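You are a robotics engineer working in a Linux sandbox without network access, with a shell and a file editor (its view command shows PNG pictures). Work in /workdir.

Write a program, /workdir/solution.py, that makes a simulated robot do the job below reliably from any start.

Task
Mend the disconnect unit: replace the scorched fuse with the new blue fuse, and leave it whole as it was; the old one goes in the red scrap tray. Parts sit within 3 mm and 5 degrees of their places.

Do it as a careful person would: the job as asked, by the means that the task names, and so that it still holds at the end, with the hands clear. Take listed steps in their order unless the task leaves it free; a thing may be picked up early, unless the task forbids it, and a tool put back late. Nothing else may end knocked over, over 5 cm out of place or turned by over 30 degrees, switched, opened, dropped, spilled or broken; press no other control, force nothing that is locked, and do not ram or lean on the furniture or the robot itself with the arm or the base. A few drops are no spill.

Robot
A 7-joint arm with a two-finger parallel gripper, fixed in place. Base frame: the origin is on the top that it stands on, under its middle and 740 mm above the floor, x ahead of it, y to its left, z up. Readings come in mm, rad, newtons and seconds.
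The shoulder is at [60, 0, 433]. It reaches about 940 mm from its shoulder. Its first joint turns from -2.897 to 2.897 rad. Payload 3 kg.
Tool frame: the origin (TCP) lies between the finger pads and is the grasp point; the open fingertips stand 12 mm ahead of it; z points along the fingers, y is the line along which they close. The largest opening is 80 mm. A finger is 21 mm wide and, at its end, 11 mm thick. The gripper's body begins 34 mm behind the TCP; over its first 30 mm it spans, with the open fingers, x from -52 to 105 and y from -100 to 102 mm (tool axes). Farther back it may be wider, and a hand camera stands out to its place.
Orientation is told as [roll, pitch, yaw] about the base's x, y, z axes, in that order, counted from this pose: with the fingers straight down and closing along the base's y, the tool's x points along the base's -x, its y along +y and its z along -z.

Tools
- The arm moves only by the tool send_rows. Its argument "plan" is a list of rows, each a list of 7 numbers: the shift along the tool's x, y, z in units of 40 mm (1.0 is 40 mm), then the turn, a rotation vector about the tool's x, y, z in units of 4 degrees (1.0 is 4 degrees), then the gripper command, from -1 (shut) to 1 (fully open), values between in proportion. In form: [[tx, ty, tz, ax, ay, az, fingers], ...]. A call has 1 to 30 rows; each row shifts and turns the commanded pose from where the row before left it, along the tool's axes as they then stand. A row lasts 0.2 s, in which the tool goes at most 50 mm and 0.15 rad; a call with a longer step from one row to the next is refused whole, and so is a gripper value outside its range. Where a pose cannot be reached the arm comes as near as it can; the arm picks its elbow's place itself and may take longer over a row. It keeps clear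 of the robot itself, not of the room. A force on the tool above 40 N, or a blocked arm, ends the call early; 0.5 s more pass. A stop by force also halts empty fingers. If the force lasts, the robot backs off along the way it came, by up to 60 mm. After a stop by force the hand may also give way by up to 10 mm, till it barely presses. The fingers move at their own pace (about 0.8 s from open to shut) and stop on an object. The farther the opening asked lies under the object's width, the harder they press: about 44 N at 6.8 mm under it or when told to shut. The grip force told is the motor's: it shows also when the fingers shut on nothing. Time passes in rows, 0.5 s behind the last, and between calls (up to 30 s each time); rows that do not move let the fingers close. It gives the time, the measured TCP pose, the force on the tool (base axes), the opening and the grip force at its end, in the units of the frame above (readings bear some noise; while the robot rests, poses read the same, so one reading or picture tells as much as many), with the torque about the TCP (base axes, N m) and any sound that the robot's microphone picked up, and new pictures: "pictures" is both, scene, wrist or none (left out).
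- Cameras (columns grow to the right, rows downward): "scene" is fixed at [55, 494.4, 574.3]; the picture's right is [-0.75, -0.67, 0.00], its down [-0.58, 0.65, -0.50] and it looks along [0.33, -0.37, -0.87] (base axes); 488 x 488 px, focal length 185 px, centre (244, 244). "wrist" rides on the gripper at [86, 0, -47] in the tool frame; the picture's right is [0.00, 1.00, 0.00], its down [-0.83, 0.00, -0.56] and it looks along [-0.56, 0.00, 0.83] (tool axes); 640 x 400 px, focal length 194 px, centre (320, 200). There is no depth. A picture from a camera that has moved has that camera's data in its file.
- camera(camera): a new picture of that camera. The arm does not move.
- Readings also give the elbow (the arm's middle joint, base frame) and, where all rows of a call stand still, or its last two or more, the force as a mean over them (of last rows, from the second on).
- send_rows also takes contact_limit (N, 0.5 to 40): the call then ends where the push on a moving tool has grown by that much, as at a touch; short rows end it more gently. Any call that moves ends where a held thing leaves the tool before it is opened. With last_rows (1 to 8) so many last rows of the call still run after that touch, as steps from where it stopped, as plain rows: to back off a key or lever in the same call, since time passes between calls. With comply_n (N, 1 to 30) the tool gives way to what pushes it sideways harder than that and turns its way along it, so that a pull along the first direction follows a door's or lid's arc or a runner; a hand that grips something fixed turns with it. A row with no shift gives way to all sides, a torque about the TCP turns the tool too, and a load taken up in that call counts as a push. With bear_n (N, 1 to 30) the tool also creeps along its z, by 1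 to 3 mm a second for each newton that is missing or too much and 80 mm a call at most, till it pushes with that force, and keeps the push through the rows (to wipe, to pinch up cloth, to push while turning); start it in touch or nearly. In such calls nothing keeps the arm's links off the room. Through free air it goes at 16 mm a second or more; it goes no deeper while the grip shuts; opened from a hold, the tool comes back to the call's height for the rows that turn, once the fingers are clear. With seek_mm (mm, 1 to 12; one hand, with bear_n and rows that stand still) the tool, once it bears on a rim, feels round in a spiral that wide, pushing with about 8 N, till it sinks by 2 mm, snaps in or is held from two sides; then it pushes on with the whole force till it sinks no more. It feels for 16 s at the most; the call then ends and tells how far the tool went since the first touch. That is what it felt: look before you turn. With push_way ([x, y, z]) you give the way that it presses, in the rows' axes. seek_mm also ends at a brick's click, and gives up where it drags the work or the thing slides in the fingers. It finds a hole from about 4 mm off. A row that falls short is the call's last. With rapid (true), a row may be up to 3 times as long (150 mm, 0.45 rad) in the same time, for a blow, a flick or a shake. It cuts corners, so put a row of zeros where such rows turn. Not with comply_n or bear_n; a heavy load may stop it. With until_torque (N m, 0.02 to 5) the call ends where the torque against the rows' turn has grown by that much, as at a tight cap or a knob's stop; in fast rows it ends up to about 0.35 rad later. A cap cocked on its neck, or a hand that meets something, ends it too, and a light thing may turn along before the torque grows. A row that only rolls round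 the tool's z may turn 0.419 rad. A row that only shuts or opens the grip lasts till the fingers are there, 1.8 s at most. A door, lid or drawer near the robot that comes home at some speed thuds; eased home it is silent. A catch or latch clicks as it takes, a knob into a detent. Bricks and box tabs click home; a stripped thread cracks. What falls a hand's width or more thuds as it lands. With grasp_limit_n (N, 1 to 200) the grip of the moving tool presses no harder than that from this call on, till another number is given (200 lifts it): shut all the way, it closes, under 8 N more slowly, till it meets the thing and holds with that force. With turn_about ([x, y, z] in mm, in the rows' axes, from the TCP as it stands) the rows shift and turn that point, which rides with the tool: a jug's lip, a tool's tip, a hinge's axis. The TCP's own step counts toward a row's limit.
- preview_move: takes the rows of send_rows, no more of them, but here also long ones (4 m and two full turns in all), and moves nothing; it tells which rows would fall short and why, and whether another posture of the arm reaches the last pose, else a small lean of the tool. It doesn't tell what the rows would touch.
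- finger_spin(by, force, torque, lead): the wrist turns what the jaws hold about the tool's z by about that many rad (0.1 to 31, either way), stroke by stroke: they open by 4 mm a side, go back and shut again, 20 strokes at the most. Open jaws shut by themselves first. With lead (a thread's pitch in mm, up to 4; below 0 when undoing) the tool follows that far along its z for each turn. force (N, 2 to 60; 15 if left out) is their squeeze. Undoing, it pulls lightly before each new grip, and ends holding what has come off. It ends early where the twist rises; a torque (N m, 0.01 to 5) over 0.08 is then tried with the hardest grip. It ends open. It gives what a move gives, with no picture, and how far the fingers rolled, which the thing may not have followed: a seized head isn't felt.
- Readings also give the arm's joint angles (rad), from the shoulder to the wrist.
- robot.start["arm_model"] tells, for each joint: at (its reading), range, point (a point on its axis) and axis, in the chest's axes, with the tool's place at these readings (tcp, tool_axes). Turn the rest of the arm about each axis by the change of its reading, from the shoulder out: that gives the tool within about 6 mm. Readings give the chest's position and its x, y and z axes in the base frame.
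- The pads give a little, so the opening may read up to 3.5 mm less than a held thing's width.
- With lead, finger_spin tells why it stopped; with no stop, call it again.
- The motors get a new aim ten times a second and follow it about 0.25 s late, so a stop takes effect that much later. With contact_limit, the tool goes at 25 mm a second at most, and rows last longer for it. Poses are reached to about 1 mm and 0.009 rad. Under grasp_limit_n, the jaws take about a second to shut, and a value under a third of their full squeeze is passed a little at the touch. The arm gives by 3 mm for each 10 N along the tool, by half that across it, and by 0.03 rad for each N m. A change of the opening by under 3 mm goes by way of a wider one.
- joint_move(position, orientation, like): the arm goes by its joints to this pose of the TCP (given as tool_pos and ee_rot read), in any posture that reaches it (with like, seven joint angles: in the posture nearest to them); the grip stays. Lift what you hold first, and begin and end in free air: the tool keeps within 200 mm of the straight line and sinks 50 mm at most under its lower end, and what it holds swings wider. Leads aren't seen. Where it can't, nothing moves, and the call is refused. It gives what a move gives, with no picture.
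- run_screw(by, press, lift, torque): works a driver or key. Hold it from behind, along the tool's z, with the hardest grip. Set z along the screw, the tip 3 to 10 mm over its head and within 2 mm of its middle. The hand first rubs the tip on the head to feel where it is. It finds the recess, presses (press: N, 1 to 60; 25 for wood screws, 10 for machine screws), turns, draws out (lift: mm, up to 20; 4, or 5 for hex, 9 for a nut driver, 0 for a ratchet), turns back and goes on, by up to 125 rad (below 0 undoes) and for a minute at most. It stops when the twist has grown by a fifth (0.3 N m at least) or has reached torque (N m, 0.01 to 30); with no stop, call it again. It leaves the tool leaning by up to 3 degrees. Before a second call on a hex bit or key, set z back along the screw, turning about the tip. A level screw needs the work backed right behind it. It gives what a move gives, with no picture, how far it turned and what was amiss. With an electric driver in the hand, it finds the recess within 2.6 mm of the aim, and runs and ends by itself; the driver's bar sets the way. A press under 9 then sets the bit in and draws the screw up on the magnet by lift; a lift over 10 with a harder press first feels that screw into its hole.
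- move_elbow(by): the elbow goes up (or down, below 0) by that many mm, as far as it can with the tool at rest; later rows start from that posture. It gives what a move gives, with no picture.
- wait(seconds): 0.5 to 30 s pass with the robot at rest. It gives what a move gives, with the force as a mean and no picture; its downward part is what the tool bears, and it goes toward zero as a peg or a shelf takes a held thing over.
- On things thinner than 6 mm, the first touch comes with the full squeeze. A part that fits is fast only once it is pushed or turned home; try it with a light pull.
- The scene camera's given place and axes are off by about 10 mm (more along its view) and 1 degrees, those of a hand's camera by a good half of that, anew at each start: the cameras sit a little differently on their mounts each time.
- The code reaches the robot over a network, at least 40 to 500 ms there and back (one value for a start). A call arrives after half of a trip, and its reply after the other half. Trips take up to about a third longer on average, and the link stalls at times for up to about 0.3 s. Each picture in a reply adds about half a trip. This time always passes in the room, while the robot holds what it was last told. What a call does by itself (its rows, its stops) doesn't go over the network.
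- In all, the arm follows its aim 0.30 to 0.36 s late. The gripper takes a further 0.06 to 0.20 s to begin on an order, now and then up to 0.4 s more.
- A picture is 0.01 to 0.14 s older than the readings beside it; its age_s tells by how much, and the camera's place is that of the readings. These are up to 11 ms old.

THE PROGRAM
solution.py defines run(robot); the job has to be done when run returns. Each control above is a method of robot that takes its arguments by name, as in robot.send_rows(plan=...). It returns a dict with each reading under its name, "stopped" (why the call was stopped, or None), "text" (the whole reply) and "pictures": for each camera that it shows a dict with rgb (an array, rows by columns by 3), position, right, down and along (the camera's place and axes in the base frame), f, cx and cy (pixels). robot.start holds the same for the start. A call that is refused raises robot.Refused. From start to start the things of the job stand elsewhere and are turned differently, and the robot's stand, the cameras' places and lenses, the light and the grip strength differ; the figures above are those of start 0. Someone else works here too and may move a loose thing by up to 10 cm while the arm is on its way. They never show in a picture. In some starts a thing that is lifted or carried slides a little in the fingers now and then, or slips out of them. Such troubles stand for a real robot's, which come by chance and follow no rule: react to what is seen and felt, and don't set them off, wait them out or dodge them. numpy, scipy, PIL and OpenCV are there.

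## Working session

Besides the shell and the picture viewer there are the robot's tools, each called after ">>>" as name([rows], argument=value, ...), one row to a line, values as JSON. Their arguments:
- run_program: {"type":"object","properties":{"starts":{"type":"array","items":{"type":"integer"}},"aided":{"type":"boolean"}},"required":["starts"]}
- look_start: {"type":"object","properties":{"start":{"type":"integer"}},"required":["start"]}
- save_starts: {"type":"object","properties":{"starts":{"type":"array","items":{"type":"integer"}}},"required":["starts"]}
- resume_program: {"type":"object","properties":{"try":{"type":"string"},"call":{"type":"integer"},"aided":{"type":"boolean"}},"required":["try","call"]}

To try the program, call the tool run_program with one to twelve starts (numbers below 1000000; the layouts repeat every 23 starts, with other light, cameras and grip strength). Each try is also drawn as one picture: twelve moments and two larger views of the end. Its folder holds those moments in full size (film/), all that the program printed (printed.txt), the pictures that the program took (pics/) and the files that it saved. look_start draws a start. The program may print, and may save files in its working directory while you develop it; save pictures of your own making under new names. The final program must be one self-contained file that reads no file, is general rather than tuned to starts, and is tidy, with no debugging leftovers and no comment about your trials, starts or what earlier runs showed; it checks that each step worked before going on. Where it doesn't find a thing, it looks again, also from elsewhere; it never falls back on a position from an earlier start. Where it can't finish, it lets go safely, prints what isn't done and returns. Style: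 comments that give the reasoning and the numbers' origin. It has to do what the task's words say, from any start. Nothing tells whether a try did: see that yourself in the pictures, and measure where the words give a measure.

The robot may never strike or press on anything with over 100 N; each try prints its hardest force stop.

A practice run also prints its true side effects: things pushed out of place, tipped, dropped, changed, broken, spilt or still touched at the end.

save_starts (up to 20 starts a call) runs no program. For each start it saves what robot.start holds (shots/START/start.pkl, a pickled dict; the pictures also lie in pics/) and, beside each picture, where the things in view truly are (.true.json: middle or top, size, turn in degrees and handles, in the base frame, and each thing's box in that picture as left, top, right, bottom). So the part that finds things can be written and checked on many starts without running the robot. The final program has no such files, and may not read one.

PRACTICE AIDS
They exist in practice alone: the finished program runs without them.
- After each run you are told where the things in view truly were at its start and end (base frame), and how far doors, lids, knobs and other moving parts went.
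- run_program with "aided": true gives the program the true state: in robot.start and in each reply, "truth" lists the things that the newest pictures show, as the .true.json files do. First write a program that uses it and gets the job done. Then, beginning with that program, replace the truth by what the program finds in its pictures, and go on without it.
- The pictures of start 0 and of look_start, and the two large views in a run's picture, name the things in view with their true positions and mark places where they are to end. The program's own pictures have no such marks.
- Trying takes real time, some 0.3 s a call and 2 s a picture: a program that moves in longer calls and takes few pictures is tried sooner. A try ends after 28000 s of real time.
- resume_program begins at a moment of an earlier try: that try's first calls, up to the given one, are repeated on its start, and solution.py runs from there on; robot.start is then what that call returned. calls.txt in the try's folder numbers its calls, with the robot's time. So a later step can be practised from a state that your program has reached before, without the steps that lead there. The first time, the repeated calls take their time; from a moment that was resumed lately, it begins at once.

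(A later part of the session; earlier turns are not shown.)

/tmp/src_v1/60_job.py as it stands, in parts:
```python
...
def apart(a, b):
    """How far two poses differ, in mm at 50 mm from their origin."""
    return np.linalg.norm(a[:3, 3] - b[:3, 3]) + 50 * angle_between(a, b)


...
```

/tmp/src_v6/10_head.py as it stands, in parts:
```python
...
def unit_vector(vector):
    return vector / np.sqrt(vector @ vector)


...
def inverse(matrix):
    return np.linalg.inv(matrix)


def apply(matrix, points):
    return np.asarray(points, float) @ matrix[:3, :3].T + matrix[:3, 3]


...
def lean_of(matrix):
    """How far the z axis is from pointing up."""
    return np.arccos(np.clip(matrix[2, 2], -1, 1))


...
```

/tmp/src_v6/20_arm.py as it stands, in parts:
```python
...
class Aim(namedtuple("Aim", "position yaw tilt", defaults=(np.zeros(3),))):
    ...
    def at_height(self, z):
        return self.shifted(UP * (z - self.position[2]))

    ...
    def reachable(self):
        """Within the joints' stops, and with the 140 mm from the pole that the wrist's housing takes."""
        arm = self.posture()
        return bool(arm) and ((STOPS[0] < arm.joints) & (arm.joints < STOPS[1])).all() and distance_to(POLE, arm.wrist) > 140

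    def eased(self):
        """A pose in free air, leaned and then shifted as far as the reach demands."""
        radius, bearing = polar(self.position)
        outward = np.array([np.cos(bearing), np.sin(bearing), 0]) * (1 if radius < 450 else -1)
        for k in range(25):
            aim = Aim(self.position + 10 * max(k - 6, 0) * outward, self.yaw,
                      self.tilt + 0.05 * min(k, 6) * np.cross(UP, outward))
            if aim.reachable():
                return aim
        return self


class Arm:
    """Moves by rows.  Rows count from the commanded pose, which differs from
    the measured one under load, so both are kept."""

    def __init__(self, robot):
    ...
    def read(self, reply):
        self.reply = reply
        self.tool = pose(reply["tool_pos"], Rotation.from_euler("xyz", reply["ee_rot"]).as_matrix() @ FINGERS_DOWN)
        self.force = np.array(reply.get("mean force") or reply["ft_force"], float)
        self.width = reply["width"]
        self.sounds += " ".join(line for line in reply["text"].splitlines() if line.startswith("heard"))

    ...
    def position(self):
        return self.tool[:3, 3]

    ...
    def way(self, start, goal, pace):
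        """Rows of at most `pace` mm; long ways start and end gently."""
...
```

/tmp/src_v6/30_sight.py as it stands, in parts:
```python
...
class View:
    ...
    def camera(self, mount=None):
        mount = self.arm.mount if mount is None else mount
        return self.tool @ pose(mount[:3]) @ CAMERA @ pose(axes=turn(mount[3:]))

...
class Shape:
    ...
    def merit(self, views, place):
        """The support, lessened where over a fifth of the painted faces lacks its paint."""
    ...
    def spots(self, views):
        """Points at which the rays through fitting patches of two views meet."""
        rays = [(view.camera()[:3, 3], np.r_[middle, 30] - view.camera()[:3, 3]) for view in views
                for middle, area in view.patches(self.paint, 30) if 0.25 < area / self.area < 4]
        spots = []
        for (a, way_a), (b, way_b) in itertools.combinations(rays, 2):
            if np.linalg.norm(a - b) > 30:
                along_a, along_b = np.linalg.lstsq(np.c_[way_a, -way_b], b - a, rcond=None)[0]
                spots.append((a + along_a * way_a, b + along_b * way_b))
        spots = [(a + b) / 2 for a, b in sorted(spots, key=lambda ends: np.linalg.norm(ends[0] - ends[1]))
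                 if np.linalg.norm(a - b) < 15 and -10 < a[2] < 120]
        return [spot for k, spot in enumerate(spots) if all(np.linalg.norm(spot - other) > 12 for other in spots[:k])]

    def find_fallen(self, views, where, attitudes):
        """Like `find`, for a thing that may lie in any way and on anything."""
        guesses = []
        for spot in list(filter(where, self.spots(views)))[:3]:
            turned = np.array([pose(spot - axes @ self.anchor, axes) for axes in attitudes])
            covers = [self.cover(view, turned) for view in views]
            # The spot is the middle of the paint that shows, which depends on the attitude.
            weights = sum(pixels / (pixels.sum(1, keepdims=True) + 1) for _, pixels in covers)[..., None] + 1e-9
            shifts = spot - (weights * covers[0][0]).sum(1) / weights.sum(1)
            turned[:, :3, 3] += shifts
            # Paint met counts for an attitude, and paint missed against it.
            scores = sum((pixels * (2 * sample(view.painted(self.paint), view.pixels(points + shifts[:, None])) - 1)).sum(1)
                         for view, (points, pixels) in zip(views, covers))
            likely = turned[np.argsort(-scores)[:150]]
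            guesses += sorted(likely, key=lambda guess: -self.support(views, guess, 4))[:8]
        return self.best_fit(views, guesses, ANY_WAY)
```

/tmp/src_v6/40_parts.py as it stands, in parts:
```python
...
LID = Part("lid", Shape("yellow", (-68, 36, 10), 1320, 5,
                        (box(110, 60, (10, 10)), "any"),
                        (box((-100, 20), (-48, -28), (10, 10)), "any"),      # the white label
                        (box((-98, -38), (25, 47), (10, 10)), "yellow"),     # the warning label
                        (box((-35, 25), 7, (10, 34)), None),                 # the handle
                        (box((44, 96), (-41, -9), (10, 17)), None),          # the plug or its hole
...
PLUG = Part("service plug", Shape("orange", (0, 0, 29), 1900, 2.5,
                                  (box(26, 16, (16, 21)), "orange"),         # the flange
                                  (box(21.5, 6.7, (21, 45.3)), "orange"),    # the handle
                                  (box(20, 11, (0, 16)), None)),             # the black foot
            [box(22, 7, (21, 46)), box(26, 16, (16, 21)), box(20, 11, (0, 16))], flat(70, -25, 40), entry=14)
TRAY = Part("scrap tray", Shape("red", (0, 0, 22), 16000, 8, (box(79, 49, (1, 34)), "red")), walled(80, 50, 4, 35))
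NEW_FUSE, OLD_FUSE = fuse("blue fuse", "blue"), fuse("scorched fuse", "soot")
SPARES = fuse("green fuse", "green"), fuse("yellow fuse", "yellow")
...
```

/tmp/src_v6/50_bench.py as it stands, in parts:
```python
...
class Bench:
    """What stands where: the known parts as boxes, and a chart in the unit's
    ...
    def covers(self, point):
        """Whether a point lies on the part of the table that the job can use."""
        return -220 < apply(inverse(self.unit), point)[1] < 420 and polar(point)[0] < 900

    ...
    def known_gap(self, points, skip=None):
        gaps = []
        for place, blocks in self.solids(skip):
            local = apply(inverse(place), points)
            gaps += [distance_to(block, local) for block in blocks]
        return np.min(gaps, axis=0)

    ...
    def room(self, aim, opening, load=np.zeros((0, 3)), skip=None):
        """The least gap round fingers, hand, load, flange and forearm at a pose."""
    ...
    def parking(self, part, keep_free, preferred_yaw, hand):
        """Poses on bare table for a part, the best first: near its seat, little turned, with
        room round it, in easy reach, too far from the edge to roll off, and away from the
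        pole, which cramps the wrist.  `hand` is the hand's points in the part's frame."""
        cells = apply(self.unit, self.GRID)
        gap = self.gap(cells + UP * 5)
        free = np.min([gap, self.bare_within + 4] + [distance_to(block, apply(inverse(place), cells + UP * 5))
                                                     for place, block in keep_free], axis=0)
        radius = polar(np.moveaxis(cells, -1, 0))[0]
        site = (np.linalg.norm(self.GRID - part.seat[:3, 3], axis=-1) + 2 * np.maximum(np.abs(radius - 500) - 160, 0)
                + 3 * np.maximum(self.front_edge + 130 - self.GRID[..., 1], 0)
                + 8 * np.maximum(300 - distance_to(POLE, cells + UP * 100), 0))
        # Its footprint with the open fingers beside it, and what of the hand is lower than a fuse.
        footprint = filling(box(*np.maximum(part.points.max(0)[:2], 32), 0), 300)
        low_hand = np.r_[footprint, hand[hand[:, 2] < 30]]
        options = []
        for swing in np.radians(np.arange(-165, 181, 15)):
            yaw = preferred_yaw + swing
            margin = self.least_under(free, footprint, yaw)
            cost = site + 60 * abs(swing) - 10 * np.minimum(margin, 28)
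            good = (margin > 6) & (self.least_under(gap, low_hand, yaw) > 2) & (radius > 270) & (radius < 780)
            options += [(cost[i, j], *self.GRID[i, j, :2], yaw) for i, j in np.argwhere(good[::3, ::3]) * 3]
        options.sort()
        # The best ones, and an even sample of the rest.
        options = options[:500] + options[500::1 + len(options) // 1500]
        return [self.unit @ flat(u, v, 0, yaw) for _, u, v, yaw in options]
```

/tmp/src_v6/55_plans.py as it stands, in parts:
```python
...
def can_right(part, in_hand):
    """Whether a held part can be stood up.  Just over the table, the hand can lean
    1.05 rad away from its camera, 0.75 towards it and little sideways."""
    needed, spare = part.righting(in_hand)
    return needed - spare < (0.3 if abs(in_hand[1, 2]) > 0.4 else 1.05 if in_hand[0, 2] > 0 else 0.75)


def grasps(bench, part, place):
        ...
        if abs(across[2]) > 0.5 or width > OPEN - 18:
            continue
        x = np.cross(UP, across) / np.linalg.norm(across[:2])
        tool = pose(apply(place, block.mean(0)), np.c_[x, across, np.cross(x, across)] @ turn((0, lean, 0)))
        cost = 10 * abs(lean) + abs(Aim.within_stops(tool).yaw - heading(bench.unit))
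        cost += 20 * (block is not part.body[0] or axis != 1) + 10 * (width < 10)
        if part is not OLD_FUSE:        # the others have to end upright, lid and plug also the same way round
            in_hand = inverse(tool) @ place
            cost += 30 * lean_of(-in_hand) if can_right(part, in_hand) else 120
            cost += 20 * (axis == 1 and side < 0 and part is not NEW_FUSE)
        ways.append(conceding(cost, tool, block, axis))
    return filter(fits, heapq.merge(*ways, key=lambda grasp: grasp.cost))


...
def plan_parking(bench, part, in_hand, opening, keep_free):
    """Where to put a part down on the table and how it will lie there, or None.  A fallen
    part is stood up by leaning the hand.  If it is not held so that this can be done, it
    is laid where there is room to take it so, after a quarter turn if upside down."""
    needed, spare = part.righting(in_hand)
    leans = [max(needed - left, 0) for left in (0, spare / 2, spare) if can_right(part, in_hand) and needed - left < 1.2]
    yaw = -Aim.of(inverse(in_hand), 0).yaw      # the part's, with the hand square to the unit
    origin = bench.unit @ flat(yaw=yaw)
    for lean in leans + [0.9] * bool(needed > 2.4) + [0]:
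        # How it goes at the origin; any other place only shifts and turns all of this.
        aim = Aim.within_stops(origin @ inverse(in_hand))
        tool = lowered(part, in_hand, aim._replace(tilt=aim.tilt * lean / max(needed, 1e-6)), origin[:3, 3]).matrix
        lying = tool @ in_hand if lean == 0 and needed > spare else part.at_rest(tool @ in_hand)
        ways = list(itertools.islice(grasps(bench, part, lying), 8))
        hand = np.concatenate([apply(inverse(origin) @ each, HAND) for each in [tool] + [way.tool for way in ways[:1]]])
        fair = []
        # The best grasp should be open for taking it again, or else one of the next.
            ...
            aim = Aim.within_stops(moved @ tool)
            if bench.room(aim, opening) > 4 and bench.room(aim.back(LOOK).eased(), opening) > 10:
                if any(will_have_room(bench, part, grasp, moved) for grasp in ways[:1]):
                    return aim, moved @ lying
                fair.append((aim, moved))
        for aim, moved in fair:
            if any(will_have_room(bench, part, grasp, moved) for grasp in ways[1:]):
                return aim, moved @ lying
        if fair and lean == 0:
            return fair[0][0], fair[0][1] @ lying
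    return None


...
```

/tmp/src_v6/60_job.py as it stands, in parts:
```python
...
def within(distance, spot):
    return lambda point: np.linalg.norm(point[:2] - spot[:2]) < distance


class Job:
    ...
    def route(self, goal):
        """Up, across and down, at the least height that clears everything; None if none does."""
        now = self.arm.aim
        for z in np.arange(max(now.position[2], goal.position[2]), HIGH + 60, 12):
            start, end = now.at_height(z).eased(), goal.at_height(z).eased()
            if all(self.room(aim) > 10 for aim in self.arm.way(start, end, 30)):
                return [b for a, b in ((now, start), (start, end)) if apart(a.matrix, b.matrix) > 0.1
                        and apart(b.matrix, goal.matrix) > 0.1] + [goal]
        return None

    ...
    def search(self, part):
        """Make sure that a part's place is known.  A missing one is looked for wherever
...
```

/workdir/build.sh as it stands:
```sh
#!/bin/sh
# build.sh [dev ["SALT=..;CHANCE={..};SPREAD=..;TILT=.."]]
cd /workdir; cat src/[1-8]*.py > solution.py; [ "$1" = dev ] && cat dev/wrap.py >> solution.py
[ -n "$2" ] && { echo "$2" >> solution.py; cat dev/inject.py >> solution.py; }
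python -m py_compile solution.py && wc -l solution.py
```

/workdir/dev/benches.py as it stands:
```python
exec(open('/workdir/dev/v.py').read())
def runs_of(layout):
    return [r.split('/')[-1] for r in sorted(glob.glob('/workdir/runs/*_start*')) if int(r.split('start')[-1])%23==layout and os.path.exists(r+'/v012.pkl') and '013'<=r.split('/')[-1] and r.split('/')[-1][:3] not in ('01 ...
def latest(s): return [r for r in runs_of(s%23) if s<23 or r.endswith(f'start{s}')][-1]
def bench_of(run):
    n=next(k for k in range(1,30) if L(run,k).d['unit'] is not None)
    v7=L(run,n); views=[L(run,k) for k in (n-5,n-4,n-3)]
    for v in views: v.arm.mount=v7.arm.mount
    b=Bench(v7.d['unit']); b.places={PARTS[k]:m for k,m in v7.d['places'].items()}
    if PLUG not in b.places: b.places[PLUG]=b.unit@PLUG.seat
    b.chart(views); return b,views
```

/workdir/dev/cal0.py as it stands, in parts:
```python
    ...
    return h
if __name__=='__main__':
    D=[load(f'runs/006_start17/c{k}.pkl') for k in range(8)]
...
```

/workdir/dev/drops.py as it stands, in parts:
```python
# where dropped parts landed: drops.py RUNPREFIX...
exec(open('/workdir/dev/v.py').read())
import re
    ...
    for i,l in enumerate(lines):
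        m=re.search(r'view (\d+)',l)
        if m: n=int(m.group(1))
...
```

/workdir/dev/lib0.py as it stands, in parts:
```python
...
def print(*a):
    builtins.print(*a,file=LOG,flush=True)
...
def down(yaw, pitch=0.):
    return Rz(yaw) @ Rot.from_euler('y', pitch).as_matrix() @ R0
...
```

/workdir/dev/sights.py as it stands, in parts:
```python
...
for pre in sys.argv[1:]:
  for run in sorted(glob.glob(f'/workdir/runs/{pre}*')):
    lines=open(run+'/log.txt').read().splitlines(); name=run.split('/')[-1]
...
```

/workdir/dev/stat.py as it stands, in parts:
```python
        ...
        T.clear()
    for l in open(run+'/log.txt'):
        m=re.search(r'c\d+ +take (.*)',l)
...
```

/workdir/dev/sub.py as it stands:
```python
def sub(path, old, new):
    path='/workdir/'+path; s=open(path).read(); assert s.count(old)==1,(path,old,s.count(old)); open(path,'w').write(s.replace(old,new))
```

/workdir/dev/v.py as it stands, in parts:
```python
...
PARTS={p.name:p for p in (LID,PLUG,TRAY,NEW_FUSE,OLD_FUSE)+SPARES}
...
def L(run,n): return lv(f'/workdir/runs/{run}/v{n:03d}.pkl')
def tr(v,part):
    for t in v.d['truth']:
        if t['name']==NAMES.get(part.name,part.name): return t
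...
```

```bash
cd /workdir; cat > dev/ff.py <<'E'
# offline test of the fallen finder on all logged locates: ff.py RUNPREFIX...
exec(open('/workdir/dev/v.py').read())
import time,re
if os.environ.get('SRC'): exec(''.join(open(f).read() for f in sorted(glob.glob(os.environ['SRC']+'/[1-8]*.py')))); PARTS={p.name:p for p in (LID,PLUG,TRAY,NEW_FUSE,OLD_FUSE)+SPARES}
def cases(prefixes):
    for pre in prefixes:
        for run in sorted(glob.glob(f'/workdir/runs/{pre}*')):
            lines=open(run+'/log.txt').read().splitlines(); count=0
            for i,l in enumerate(lines):
                m=re.search(r'c\d+ +locate (.*)',l)
                if not m: continue
                j=next((j for j in range(i+1,min(i+20,len(lines))) if '-> at' in lines[j]),None)
                if j is None: continue
                ns=[int(x) for k in lines[i+1:j] for x in re.findall(r'view (\d+)',k)]
                at=re.search(r'-> at \[(.*?)\]',lines[j]); count+=1
                if len(ns)==3 and count<12: yield run.split('/')[-1],ns,PARTS[m.group(1)],np.array(at.group(1).split(),float)
def screens(v,part): 
    b=Bench(v.d['unit']); b.places={PARTS[k]:m for k,m in v.d['places'].items()}; return b
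if __name__=='__main__':
  for run,ns,part,at in cases(sys.argv[1:]):
    vs=[L(run,n) for n in ns]
    for v in vs: b=screens(v,part)
    spot=apply(b.unit,at); T=tr(vs[-1],part) or tr(vs[0],part) or tr(vs[1],part)
    t=time.time(); pl=part.find_fallen(vs,lambda p:within(140,spot)(p) and b.covers(p) and b.known_gap(p)>3)
    print(run,ns[0],part.name[:8].replace(' ','_'),'d%.0f'%(np.linalg.norm((T['centre']-spot)[:2]) if T else -1),'none' if pl is None else 'untold' if not T else f"m {part.shape.merit(vs,pl):.2f} err {np.linalg.norm(np.array(T['centre'])-apply(pl,part.middle)):.1f} tilt {np.degrees(lean_of(pl)):.0f}/{T['tilt']}",'%.0fs'%(time.time()-t),flush=True)
E
(SRC=/tmp/src_v6 OMP_NUM_THREADS=1 python dev/ff.py 02 03 > /tmp/ff_old.txt 2>&1 &)
cat > /tmp/e.py <<'E'
exec(open('/workdir/dev/sub.py').read())
sub('src/30_sight.py','''        """Points at which the rays through fitting patches of two views meet."""
        rays = [(view.camera()[:3, 3], np.r_[middle, 30] - view.camera()[:3, 3]) for view in views
                for middle, area in view.patches(self.paint, 30) if 0.25 < area / self.area < 4]
''','''        """Points at which the rays through fitting patches of two views meet, and
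        then slivers of blue: that is all that shows of a fuse that lies upside down."""
        rays = [(view.camera()[:3, 3], np.r_[middle, 30] - view.camera()[:3, 3]) for view in views
                for middle, area in view.patches(self.paint, 30) if 0.25 < area / self.area < 4]
''')
sub('src/30_sight.py','''        return [spot for k, spot in enumerate(spots) if all(''','''        if self.paint == "blue":
            slivers = sorted((-area, *middle) for view in views for middle, area in view.patches("blue", 12) if 30 < area < 600)
            spots += [np.array([x, y, 12]) for _, x, y in slivers]
        return [spot for k, spot in enumerate(spots) if all(''')
sub('src/30_sight.py','''            # The spot is the middle of the paint that shows, which depends on the attitude.
            weights = sum(pixels / (pixels.sum(1, keepdims=True) + 1) for _, pixels in covers)[..., None] + 1e-9
            shifts = spot - (weights * covers[0][0]).sum(1) / weights.sum(1)
            turned[:, :3, 3] += shifts
''','''            # Which paint shows depends on the attitude; its middle is shifted onto the rays through the patches.
            stiffness, pull = 0.02 * np.eye(3), np.zeros((len(turned), 3))
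            for view, (points, pixels) in zip(views, covers):
                patches = [(area, *middle) for middle, area in view.patches(self.paint, spot[2])
                           if np.linalg.norm(middle - spot[:2]) < 35 and area < 4 * self.area]
                if patches:
                    seen = np.r_[max(patches)[1:], spot[2]]
                    ray, weights = unit_vector(seen - view.camera()[:3, 3]), pixels[..., None] + 1e-9
                    across = np.eye(3) - np.outer(ray, ray)
                    stiffness, pull = stiffness + across, pull + (seen - (weights * points).sum(1) / weights.sum(1)) @ across
            shifts = pull @ inverse(stiffness)
            turned[:, :3, 3] += shifts
''')
sub('src/50_bench.py','''[1] < 420 and''','''[1] < 490 and''')
sub('src/50_bench.py','''        room round it, in easy reach, too far from the edge to roll off, and away from the
''','''        room round it, in easy reach, too far from the edges to roll off, and away from the
''')
sub('src/50_bench.py','''                + 3 * np.maximum(self.front_edge + 130 - self.GRID[..., 1], 0)
''','''                + 3 * np.abs(self.GRID[..., 1] - np.clip(self.GRID[..., 1], self.front_edge + 130, 330))
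''')
sub('src/55_plans.py','''            cost += 30 * lean_of(-in_hand) if can_right(part, in_hand) else 120
''','''            cost += 30 * lean_of(-in_hand) if can_right(part, in_hand) else 120
            cost += 40 * (0.9 - abs(lean)) * (lean_of(place) > 2.4)     # a leaned grip turns it over further
''')
sub('src/55_plans.py','''    is laid where there is room to take it so, after a quarter turn if upside down."""''',
'''    is laid where there is room to take it so, and tipped over if it is upside down."""''')
sub('src/55_plans.py','''leans + [0.9] * bool(needed > 2.4) + [0]:''','''leans + [1.2, 1.0, 0.8] * bool(needed > 2.2) + [0]:''')
sub('src/20_arm.py','''            if aim.reachable():
                return aim
        return self
''','''            if aim.reachable():
                return aim
        return self

    def climb(self, z):
        """The corners of the way straight up, which bends where the arm would fold too tightly."""
        steps = [self.at_height(height) for height in np.arange(self.position[2] + 40, z - 20, 40)]
        return [self] + [aim.eased() for aim in steps if not aim.reachable()] + [self.at_height(z).eased()]
''')
sub('src/60_job.py','''            start, end = now.at_height(z).eased(), goal.at_height(z).eased()
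            if all(self.room(aim) > 10 for aim in self.arm.way(start, end, 30)):
                return [b for a, b in ((now, start), (start, end)) if apart(a.matrix, b.matrix) > 0.1
                        and apart(b.matrix, goal.matrix) > 0.1] + [goal]
''','''            if all(self.room(aim) > 10 for aim in self.arm.way(now.at_height(z).eased(), goal.at_height(z).eased(), 30)):
                corners = now.climb(z) + goal.climb(z)[::-1]
                return [b for a, b in zip(corners, corners[1:]) if apart(a.matrix, b.matrix) > 0.1] or [goal]
''')
E
python /tmp/e.py; ./build.sh dev; (OMP_NUM_THREADS=1 timeout 250 python dev/plans.py NEW_FUSE 180 0 0 1 6 12 5 15; OMP_NUM_THREADS=1 timeout 250 python dev/plans.py PLUG 180 0 0 1 6 12 5 15) 2>&1 | cut -c1-250; wc -l /tmp/ff_old.txt
```

```text
1602 solution.py
0 | c138 w26 g0.60n s0.00 >146 at[386.  28.] 20s | c69 w26 g0.90c s0.95 >39 at[288. 392.] 25s
1 | c151 w26 g0.20c s0.80 >123 at[-141. -100.] 6s | c29 w26 g0.90c s0.67 >0 at[ -0. 164.] 7s
6 | c140 w26 g0.60n s0.80 >100 at[ 26. 244.] 4s | c38 w26 g0.60n s0.63 >20 at[ 12. 212.] 5s
12 | c141 w26 g0.60n s0.00 >146 at[120. 208.] 17s | c140 w26 g0.60n s0.00 >111 at[120. 226.] 26s | c48 w26 g0.60n s0.65 >39 at[120. 212.] 27s
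Traceback (most recent call last):
  File "/workdir/dev/plans.py", line 6, in <module>
    b,views=bench_of(latest(s)); t=time.time()
            ~~~~~~~~^^^^^^^^^^^
  File "<string>", line 7, in bench_of
  File "<string>", line 11, in L
  File "<string>", line 9, in lv
FileNotFoundError: [Errno 2] No such file or directory: '/workdir/runs/037_start28/v-04.pkl'
0 | c160 w52 g0.60n s0.00 >146 at[227. 212.] 3s | c158 w52 g0.60c s0.00 >180 at[132. 164.] 4s | c155 w22 g0.90c s0.80 >83 at[192. 244.] 15s | c36 w14 g0.60c s0.97 >0 at[132. 164.] 16s
1 | c158 w52 g0.60n s0.00 >146 at[189. 251.] 4s | c159 w52 g0.60n s0.00 >180 at[204. 284.] 6s | c153 w22 g0.90c s0.00 >128 at[204. 302.] 22s | c73 w32 g0.90c s0.84 >29 at[192. 248.] 23s
6 | c161 w32 g0.60c s1.00 >88 at[218. 218.] 3s | c38 w14 g0.60c s0.97 >0 at[-12. 260.] 3s
12 | c159 w52 g0.60n s0.00 >146 at[-205.  -52.] 4s | c158 w52 g0.60c s0.00 >180 at[-192.  -28.] 23s | c158 w52 g0.60c s0.00 >146 at[229. 188.] 25s | c158 w52 g0.60c s0.00 >111 at[-173.  -17.] 27s
Traceback (most recent call last):
  File "/workdir/dev/plans.py", line 6, in <module>
    b,views=bench_of(latest(s)); t=time.time()
            ~~~~~~~~^^^^^^^^^^^
  File "<string>", line 7, in bench_of
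  File "<string>", line 11, in L
  File "<string>", line 9, in lv
FileNotFoundError: [Errno 2] No such file or directory: '/workdir/runs/037_start28/v-04.pkl'
9 /tmp/ff_old.txt
```

```bash
cd /workdir; sed -i "s/('018',/('035','036','037','018',/" dev/benches.py; cat > /tmp/e.py <<'E'
exec(open('/workdir/dev/sub.py').read())
sub('src/55_plans.py','''            cost += 40 * (0.9 - abs(lean)) * (lean_of(place) > 2.4)     # a leaned grip turns it over further
''','''            if lean_of(place) > 2.4:    # leaning first towards the camera and then away turns it over furthest
                cost += 40 * (0.9 - max(-lean, lean / 2))
''')
sub('src/55_plans.py','''        if fair and lean == 0:
''','''        if fair and (lean == 0 or not leans):
''')
E
python /tmp/e.py; ./build.sh dev; (OMP_NUM_THREADS=1 timeout 250 python dev/plans.py NEW_FUSE 180 0 0 1 6 12 5 15; OMP_NUM_THREADS=1 timeout 250 python dev/plans.py PLUG 180 0 0 1 6 12 5 15) 2>&1 | cut -c1-250; wc -l /tmp/ff_old.txt
```

```text
1603 solution.py
0 | c150 w26 g0.60n s0.80 >100 at[388. -17.] 3s | c56 w26 g0.28n s0.66 >41 at[384. -16.] 9s
1 | c151 w26 g0.20c s1.00 >111 at[332.  46.] 3s | c49 w26 g0.00c s0.88 >39 at[ -0. 164.] 4s
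6 | c152 w26 g0.20c s1.20 >100 at[  2. 256.] 4s | c43 w26 g0.20c s1.03 >20 at[-12. 248.] 5s
12 | c152 w26 g0.45n s0.00 >154 at[120. 218.] 6s | c140 w26 g0.60c s0.80 >126 at[-189.  -64.] 15s | c35 w26 g0.60c s0.97 >0 at[-192.  -40.] 16s
5 | c151 w26 g0.20c s0.80 >123 at[-141. -100.] 17s | c47 w26 g0.00c s0.88 >39 at[336. -16.] 24s
15 | c157 w26 g0.45c s1.20 >85 at[-517.  -63.] 5s | c30 w26 g0.90c s0.67 >0 at[-216.  -28.] 6s
0 | c164 w22 g0.60c s0.80 >100 at[192. 232.] 3s | c36 w14 g0.60c s0.97 >0 at[132. 164.] 4s
1 | c161 w52 g0.60c s0.00 >146 at[277.  32.] 9s | c158 w52 g0.60c s0.00 >111 at[165. 275.] 12s | c69 w52 g0.60c s1.03 >18 at[192. 260.] 13s
6 | c161 w32 g0.60c s1.00 >88 at[218. 218.] 4s | c38 w14 g0.60c s0.97 >0 at[-12. 260.] 5s
12 | c166 w40 g0.60c s0.00 >146 at[229. 188.] 5s | c158 w52 g0.60c s0.00 >111 at[-173.  -17.] 6s | c67 w52 g0.60c s1.03 >18 at[312.  68.] 9s
5 | c165 w22 g0.60c s0.80 >100 at[-184.  212.] 7s | c71 w14 g0.28c s1.11 >15 at[324.  -4.] 11s
15 | c165 w32 g0.45c s1.00 >97 at[-500.  -80.] 7s | c36 w14 g0.60c s0.97 >0 at[108. 128.] 8s
9 /tmp/ff_old.txt
```

```bash
cd /workdir; cat /tmp/ff_old.txt; ls runs | cut -c1-3 | uniq -c | tr '\n' ' '
```

```text
020_start4 2 service_ d0 m 0.76 err 1.3 tilt 110/109 8s
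Traceback (most recent call last):
  File "/workdir/dev/ff.py", line 20, in <module>
    for run,ns,part,at in cases(sys.argv[1:]):
                          ~~~~~^^^^^^^^^^^^^^
  File "/workdir/dev/ff.py", line 8, in cases
    lines=open(run+'/log.txt').read().splitlines(); count=0
          ~~~~^^^^^^^^^^^^^^^^
FileNotFoundError: [Errno 2] No such file or directory: '/workdir/runs/022_start8/log.txt'
      1 002       1 004       1 005       1 006       1 007       1 008       1 009       1 010      12 011      11 012       1 013       8 014      12 015       8 016       6 017       1 018       1 019       1 020       1 021       1 022       6 023      12 024       1 025       1 026       1 027      12 028       4 029       1 030       1 031       1 032      12 033      12 034       1 035       1 036       1 037      12 038 
```

```bash
cd /workdir; sed -i "s|            lines=open(run|            if not os.path.exists(run+'/log.txt'): continue\n            lines=open(run|" dev/ff.py
(SRC=/tmp/src_v6 OMP_NUM_THREADS=1 python dev/ff.py 023 024 028 029 030 031 032 033 034 037 038 > /tmp/ff_old.txt 2>&1 & OMP_NUM_THREADS=1 python dev/ff.py 023 024 028 029 030 031 032 033 034 037 038 > /tmp/ff_new.txt 2>&1; wait); wc -l /tmp/ff_old.txt /tmp/ff_new.txt
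```

```text
Still running in the background as job /tmp/bash_jobs.1000/8dff4f0c434e (pid 2283).
```

```bash
cd /workdir; ls /tmp/bash_jobs.1000/8dff4f0c434e; cat /tmp/bash_jobs.1000/8dff4f0c434e/rc 2>/dev/null; wc -l /tmp/ff_old.txt /tmp/ff_new.txt; ps aux | grep python | head
```

```text
pid
stderr
stdout
waiter
  156 /tmp/ff_old.txt
  145 /tmp/ff_new.txt
  301 total
agent     2606  0.0  0.0   4320  2652 ?        S    18:35   0:00 grep python
```

```bash
cd /workdir; cat dev/ff.py; wc -l src/*.py
```

```text
# offline test of the fallen finder on all logged locates: ff.py RUNPREFIX...
exec(open('/workdir/dev/v.py').read())
import time,re
if os.environ.get('SRC'): exec(''.join(open(f).read() for f in sorted(glob.glob(os.environ['SRC']+'/[1-8]*.py')))); PARTS={p.name:p for p in (LID,PLUG,TRAY,NEW_FUSE,OLD_FUSE)+SPARES}
def cases(prefixes):
    for pre in prefixes:
        for run in sorted(glob.glob(f'/workdir/runs/{pre}*')):
            if not os.path.exists(run+'/log.txt'): continue
            lines=open(run+'/log.txt').read().splitlines(); count=0
            for i,l in enumerate(lines):
                m=re.search(r'c\d+ +locate (.*)',l)
                if not m: continue
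                j=next((j for j in range(i+1,min(i+20,len(lines))) if '-> at' in lines[j]),None)
                if j is None: continue
                ns=[int(x) for k in lines[i+1:j] for x in re.findall(r'view (\d+)',k)]
                at=re.search(r'-> at \[(.*?)\]',lines[j]); count+=1
                if len(ns)==3 and count<12: yield run.split('/')[-1],ns,PARTS[m.group(1)],np.array(at.group(1).split(),float)
def screens(v,part): 
    b=Bench(v.d['unit']); b.places={PARTS[k]:m for k,m in v.d['places'].items()}; return b
if __name__=='__main__':
  for run,ns,part,at in cases(sys.argv[1:]):
    vs=[L(run,n) for n in ns]
    for v in vs: b=screens(v,part)
    spot=apply(b.unit,at); T=tr(vs[-1],part) or tr(vs[0],part) or tr(vs[1],part)
    t=time.time(); pl=part.find_fallen(vs,lambda p:within(140,spot)(p) and b.covers(p) and b.known_gap(p)>3)
    print(run,ns[0],part.name[:8].replace(' ','_'),'d%.0f'%(np.linalg.norm((T['centre']-spot)[:2]) if T else -1),'none' if pl is None else 'untold' if not T else f"m {part.shape.merit(vs,pl):.2f} err {np.linalg.norm(np.array(T['centre'])-apply(pl,part.middle)):.1f} tilt {np.degrees(lean_of(pl)):.0f}/{T['tilt']}",'%.0fs'%(time.time()-t),flush=True)
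  119 src/10_head.py
  243 src/20_arm.py
  313 src/30_sight.py
  101 src/40_parts.py
  161 src/50_bench.py
  133 src/55_plans.py
  454 src/60_job.py
 1524 total
```

```bash
cd /workdir; cat src/10_head.py src/20_arm.py
```

```text
"""Replace the scorched fuse of the disconnect unit with the blue one.

The leaflet builds the unit up as fuse, lid, service plug, so it comes apart
the other way round.  Plug and lid wait on the table meanwhile.

The hand camera finds everything.  Its mount is up to a centimetre off while
the fits leave about 1 mm and 1 degree, so it is first calibrated on the lid.
Lengths are in mm, angles in rad, forces in N; poses are 4 x 4 matrices.
"""
import functools
import heapq
import itertools
from collections import namedtuple

import cv2
import numpy as np
from scipy import ndimage
from scipy.spatial.transform import Rotation

UP = np.array([0.0, 0.0, 1.0])


class Trouble(Exception):
    """There seems to be no way to go on with a step."""


class Mishap(Exception):
    """A part is not where or as it should be; it has to be found and gripped anew."""


# ------------------------------------------------------------------ geometry

def turn(vector):
    return cv2.Rodrigues(np.array(vector, float))[0]


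def cross(a, b):
    return np.array([a[1] * b[2] - a[2] * b[1], a[2] * b[0] - a[0] * b[2], a[0] * b[1] - a[1] * b[0]])


def unit_vector(vector):
    return vector / np.sqrt(vector @ vector)


def pose(position=(0, 0, 0), axes=np.eye(3)):
    matrix = np.eye(4)
    matrix[:3, :3], matrix[:3, 3] = axes, position
    return matrix


def flat(x=0.0, y=0.0, z=0.0, yaw=0.0):
    """The pose of something level."""
    return pose((x, y, z), turn(UP * yaw))


def inverse(matrix):
    return np.linalg.inv(matrix)


def apply(matrix, points):
    return np.asarray(points, float) @ matrix[:3, :3].T + matrix[:3, 3]


def heading(matrix):
    return np.arctan2(matrix[1, 0], matrix[0, 0])


def wrap(angle):
    return (angle + np.pi) % (2 * np.pi) - np.pi


def angle_between(a, b):
    return Rotation.from_matrix(a[:3, :3].T @ b[:3, :3]).magnitude()


def apart(a, b):
    """How far two poses differ, in mm at 50 mm from their origin."""
    return np.linalg.norm(a[:3, 3] - b[:3, 3]) + 50 * angle_between(a, b)


def lean_of(matrix):
    """How far the z axis is from pointing up."""
    return np.arccos(np.clip(matrix[2, 2], -1, 1))


def squared(matrix, axis, direction, pivot):
    """Turned about one of its points till one of its axes is parallel to a direction."""
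    normal = np.cross(matrix[:3, axis], direction) * np.sign(matrix[:3, axis] @ direction)
    spin = normal / np.sinc(np.arcsin(min(np.linalg.norm(normal), 1)) / np.pi)
    return pose(apply(matrix, pivot), turn(spin) @ matrix[:3, :3]) @ pose(-pivot)


def box(x, y, z):
    """Lower and upper corner; a single number stands for a half-width."""
    return np.array([(-s, s) if np.isscalar(s) else s for s in (x, y, z)], float).T


def filling(block, spacing):
    """Points all through a box, its faces included."""
    lines = [np.linspace(a, b, int(np.ceil((b - a) / spacing)) + 1) for a, b in block.T]
    return np.stack(np.meshgrid(*lines), -1).reshape(-1, 3)


def distance_to(block, points):
    """Distance from a box, negative inside it."""
    x, y, z = (np.maximum(block[0, k] - points[..., k], points[..., k] - block[1, k]) for k in range(3))
    outside = np.sqrt(np.maximum(x, 0) ** 2 + np.maximum(y, 0) ** 2 + np.maximum(z, 0) ** 2)
    return outside + np.minimum(np.maximum(np.maximum(x, y), z), 0)


def crosses(block, eye, points):
    """Whether the lines from the eye to the points pass through a box."""
    step = points - eye
    step = np.where(np.abs(step) < 1e-9, 1e-9, step)
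    a, b = (block[0] - eye) / step, (block[1] - eye) / step
    enter, leave = np.minimum(a, b).max(-1), np.maximum(a, b).min(-1)
    return (enter < leave) & (leave > 0) & (enter < 1)


# ----------------------------------------------------------------------- arm

FINGERS_DOWN = np.diag([-1.0, 1.0, -1.0])   # the tool's axes at orientation zero
SHOULDER = np.array([60.0, 0.0, 433.0])
OPEN = 80.0
# The camera's pole, the plate that the robot stands on and its column, in the base
# frame.  The plate counts 10 mm wider, since the arm keeps that far from itself.
POLE = box((-200, -130), (130, 200), (100, 1000))
STAND = [POLE, box((-205, 162), (-150, 222), (0, 102)), box((-90, 140), 90, (100, 500))]


def polar(position):
    """Distance and bearing from the arm's first axis."""
    x, y = position[0] - SHOULDER[0], position[1] - SHOULDER[1]
    return np.hypot(x, y), np.arctan2(y, x)


def around(radius, bearing, z):
    return np.array([SHOULDER[0] + radius * np.cos(bearing), SHOULDER[1] + radius * np.sin(bearing), z])


# The joint angles hold for a hand that does not lean `sideways`; all but 3 and 5 also for one that does.
Posture = namedtuple("Posture", "joints elbow wrist sideways")
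# The joint ranges of the arm model, less a small margin.
STOPS = np.array([(-2.8, -1.7, -2.8, 0.1, -2.8, -0.52, -3.55), (2.8, 1.7, 2.8, 3.0, 2.8, 3.05, 1.98)])


class Aim(namedtuple("Aim", "position yaw tilt", defaults=(np.zeros(3),))):
    """A tool pose.  The yaw counts whole turns, so the wrist's stops can be
    planned for; the tilt is a level rotation vector in the base frame."""

    @classmethod
    def of(cls, matrix, near_yaw):
        axis = np.cross(-UP, matrix[:3, 2])
        tilt = axis / np.sinc(min(lean_of(-matrix), 3.1) / np.pi)
        yaw = heading(turn(-tilt) @ matrix[:3, :3] @ FINGERS_DOWN)
        return cls(matrix[:3, 3].copy(), near_yaw + wrap(yaw - near_yaw), tilt)

    @classmethod
    def within_stops(cls, matrix):
        """Joint 7 (-3.65 to 2.08) has its middle 0.785 left of the bearing."""
        return cls.of(matrix, polar(matrix[:3, 3])[1] + 0.785)

    @property
    def matrix(self):
        return pose(self.position, turn(self.tilt) @ turn(UP * self.yaw) @ FINGERS_DOWN)

    def shifted(self, by):
        return self._replace(position=self.position + by)

    def back(self, by):
        """Drawn back along the fingers."""
        return self.shifted(-by * self.matrix[:3, 2])

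    def at_height(self, z):
        return self.shifted(UP * (z - self.position[2]))

    def towards(self, goal, share):
        """Part of the way to the goal, in an arc round the robot's base."""
        (r0, b0), (r1, b1) = polar(self.position), polar(goal.position)
        z = self.position[2] + share * (goal.position[2] - self.position[2])
        return Aim(around(r0 + share * (r1 - r0), b0 + share * (b1 - b0), z),
                   self.yaw + share * (goal.yaw - self.yaw),
                   self.tilt + share * (goal.tilt - self.tilt))

    def posture(self):
        """Where the arm lies with its elbow on top, None if it is too short.
        The link lengths and offsets are those of the robot's arm model."""
        _, closing, fingers = self.matrix[:3, :3].T
        upper, fore = np.hypot(316, 82.5), np.hypot(384, 82.5)
        wrist, hinge = self.position - 207 * fingers, None
        for _ in range(4):      # the wrist's place and its hinge depend on each other
            out, bearing = polar(wrist)
            across = np.array([-np.sin(bearing), np.cos(bearing), 0])
            # A slight lean sideways is taken up by the elbow, a strong one turns the hinge.
            hinge = across if hinge is None or abs(fingers @ across) < 0.3 else cross(forearm, fingers)
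            offset = unit_vector(cross(fingers, hinge))
            wrist = self.position - 207 * fingers - 88 * offset
            (out, bearing), up = polar(wrist), wrist[2] - SHOULDER[2]
            span = np.hypot(out, up)
            rise = np.arctan2(out, up) - np.arccos(min((upper**2 + span**2 - fore**2) / (2 * upper * span), 1))
            bend = np.arccos(np.clip((span**2 - upper**2 - fore**2) / (2 * upper * fore), -1, 1))
            slope = rise + bend + np.arctan2(82.5, 384)
            forearm = around(np.sin(slope), bearing, np.cos(slope)) - around(0, 0, 0)
        if span > upper + fore - 6:
            return None
        hinge = cross(offset, fingers)
        roll = np.arctan2(cross(hinge, closing) @ fingers, hinge @ closing)
        joint2 = rise - np.arctan2(82.5, 316)
        joint6 = np.arctan2(cross(forearm, fingers) @ hinge, forearm @ fingers)
        joint7 = bearing - self.yaw + wrap(roll - bearing + self.yaw)
        elbow = around(upper * np.sin(rise), bearing, SHOULDER[2] + upper * np.cos(rise))
        return Posture(np.array([bearing, joint2, 0, slope - joint2, 0, joint6, joint7]), elbow, wrist, abs(fingers @ across))

    def reachable(self):
        """Within the joints' stops, and with the 140 mm from the pole that the wrist's housing takes."""
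        arm = self.posture()
        return bool(arm) and ((STOPS[0] < arm.joints) & (arm.joints < STOPS[1])).all() and distance_to(POLE, arm.wrist) > 140

    def eased(self):
        """A pose in free air, leaned and then shifted as far as the reach demands."""
        radius, bearing = polar(self.position)
        outward = np.array([np.cos(bearing), np.sin(bearing), 0]) * (1 if radius < 450 else -1)
        for k in range(25):
            aim = Aim(self.position + 10 * max(k - 6, 0) * outward, self.yaw,
                      self.tilt + 0.05 * min(k, 6) * np.cross(UP, outward))
            if aim.reachable():
                return aim
        return self

    def climb(self, z):
        """The corners of the way straight up, which bends where the arm would fold too tightly."""
        steps = [self.at_height(height) for height in np.arange(self.position[2] + 40, z - 20, 40)]
        return [self] + [aim.eased() for aim in steps if not aim.reachable()] + [self.at_height(z).eased()]


class Arm:
    """Moves by rows.  Rows count from the commanded pose, which differs from
    the measured one under load, so both are kept."""

    def __init__(self, robot):
        self.robot = robot
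        self.mount = np.zeros(6)      # the hand camera's offset from its nominal place
        self.gains = np.ones(3)       # and its white balance
        self.opening = min(robot.start["width"], OPEN)
        self.sounds = ""
        self.trail = []               # the poses that it has come through
        self.read(robot.start)
        q = robot.start["joint angles"]
        self.aim = Aim.of(self.tool, q[0] + q[2] - q[4] - q[6])

    def read(self, reply):
        self.reply = reply
        self.tool = pose(reply["tool_pos"], Rotation.from_euler("xyz", reply["ee_rot"]).as_matrix() @ FINGERS_DOWN)
        self.force = np.array(reply.get("mean force") or reply["ft_force"], float)
        self.width = reply["width"]
        self.sounds += " ".join(line for line in reply["text"].splitlines() if line.startswith("heard"))

    @property
    def position(self):
        return self.tool[:3, 3]

    def follow(self, aims, settle=0, look=False, **options):
        """Go through the poses, one a row.  False if the arm stopped short."""
        aims = list(aims)
        aims += (aims or [self.aim])[-1:] * settle
        for first in range(0, len(aims), 30):
            batch = aims[first:first + 30]
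            rows, before = [], self.aim.matrix
            for aim in batch:
                step, before = inverse(before) @ aim.matrix, aim.matrix
                spin = Rotation.from_matrix(step[:3, :3]).as_rotvec(degrees=True)
                rows.append([float(x) for x in (*step[:3, 3] / 40, *spin / 4, self.opening / 40 - 1)])
            if look and first + 30 >= len(aims):
                options["pictures"] = "wrist"
            self.read(self.robot.send_rows(plan=rows, **options))
            if self.reply["stopped"] or "out of reach" in self.reply["text"]:
                passed = [self.aim] + batch
                nearest = np.argmin([apart(aim.matrix, self.tool) for aim in passed])
                self.aim, self.trail = Aim.of(self.tool, passed[nearest].yaw), self.trail + passed[:nearest]
                return False
            self.aim, self.trail = batch[-1], batch
        # Near a joint's stop it may fall a little short without a word.  It gives by 0.3 mm a newton.
        if settle > 1 and np.linalg.norm(self.position - self.aim.position) > 4 + 0.35 * np.linalg.norm(self.force):
            self.aim = Aim.of(self.tool, self.aim.yaw)
        return True

    def way(self, start, goal, pace):
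        """Rows of at most `pace` mm; long ways start and end gently."""
        radius = max(polar(start.position)[0], polar(goal.position)[0])
        sweep = abs(polar(goal.position)[1] - polar(start.position)[1])
        length = max(np.linalg.norm(goal.position - start.position), radius * sweep)
        spin = np.hypot(goal.yaw - start.yaw, np.linalg.norm(goal.tilt - start.tilt))
        rows = max(1, int(np.ceil(max(length / pace, spin / min(0.12, pace / 100)))))
        steps = np.ones(rows) if pace < 10 or rows < 2 else np.r_[0.35, 0.65, np.ones(rows - 2), 0.65, 0.35]
        return [start.towards(goal, share) for share in np.cumsum(steps) / steps.sum()]

    def move(self, *goals, pace=40.0, far=False, **options):
        """Go through the goals.  As the hand swings, the elbow drifts aside till a joint
        meets its stop, so a `far` way through free air is broken to straighten the arm."""
        aims, swing = [], np.inf
        for start, goal in zip((self.aim,) + goals, goals):
            for aim in self.way(start, goal, pace):
                if far and swing > 0.8:
                    if not (self.follow(aims) and self.straighten()):
                        return False
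                    aims, swing = [], 0
                swing += abs(aim.yaw - start.yaw) + abs(polar(aim.position)[1] - polar(start.position)[1])
                aims, start = aims + [aim], aim
        return self.follow(aims, **options) and (not far or self.straighten())

    def drift(self):
        """How far the joints are from the posture with the elbow on top."""
        arm = self.aim.posture()
        return np.abs(self.reply["joint angles"] - arm.joints).max() if arm and arm.sideways < 0.05 else 0

    def straighten(self):
        """Bring the elbow back on top.  By the arm model the tool would dip by 30 mm times
        the square of the drift on the way; aiming four times that higher keeps it from dipping."""
        here, drift = self.aim, self.drift()
        raised = here.shifted(UP * min(120 * drift**2, 150)).eased()
        if drift < 0.35 or not raised.reachable():
            return True
        orientation = Rotation.from_matrix(raised.matrix[:3, :3] @ FINGERS_DOWN).as_euler("xyz")
        try:
            self.read(self.robot.joint_move(position=raised.position.tolist(), orientation=orientation.tolist(),
                                            like=raised.posture().joints.tolist()))
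        except self.robot.Refused:      # a flipped wrist has to wait till the hand is empty
            return True
        self.aim, self.trail = Aim.of(self.tool, raised.yaw) if self.reply["stopped"] else raised, [here]
        return not self.reply["stopped"] and self.move(here, pace=25, settle=2)

    def trimmed(self, aim):
        """The command that lands on a nearby pose: the arm at rest misses its
        command by up to 1 mm, and would miss this one alike."""
        now = Aim.of(self.tool, self.aim.yaw)
        return Aim(*(wanted + told - got for wanted, told, got in zip(aim, self.aim, now)))

    def retreat(self):
        """After a stop, go a few rows back along the way it came."""
        self.move(*self.trail[:-5:-1], pace=9)

    def relax(self):
        """Command the pose that the arm has, so that it presses on nothing."""
        self.follow([Aim.of(self.tool, self.aim.yaw)], settle=1)

    def fingers(self, opening):
        """Open or shut on the spot; six rows cover the lag and the stroke."""
        self.opening = opening
        for _ in range(3):
            if self.follow([], settle=6):
                return
        raise Trouble("the fingers are blocked")

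    def view(self):
        """A picture from where the hand is, with the pose read beside it."""
        if "wrist" not in (self.reply.get("pictures") or {}):
            self.follow([], settle=2, look=True)
        if "wrist" not in (self.reply.get("pictures") or {}):
            self.reply["pictures"] = self.robot.camera(camera="wrist")["pictures"]
        return View(self, self.reply["pictures"]["wrist"])
```

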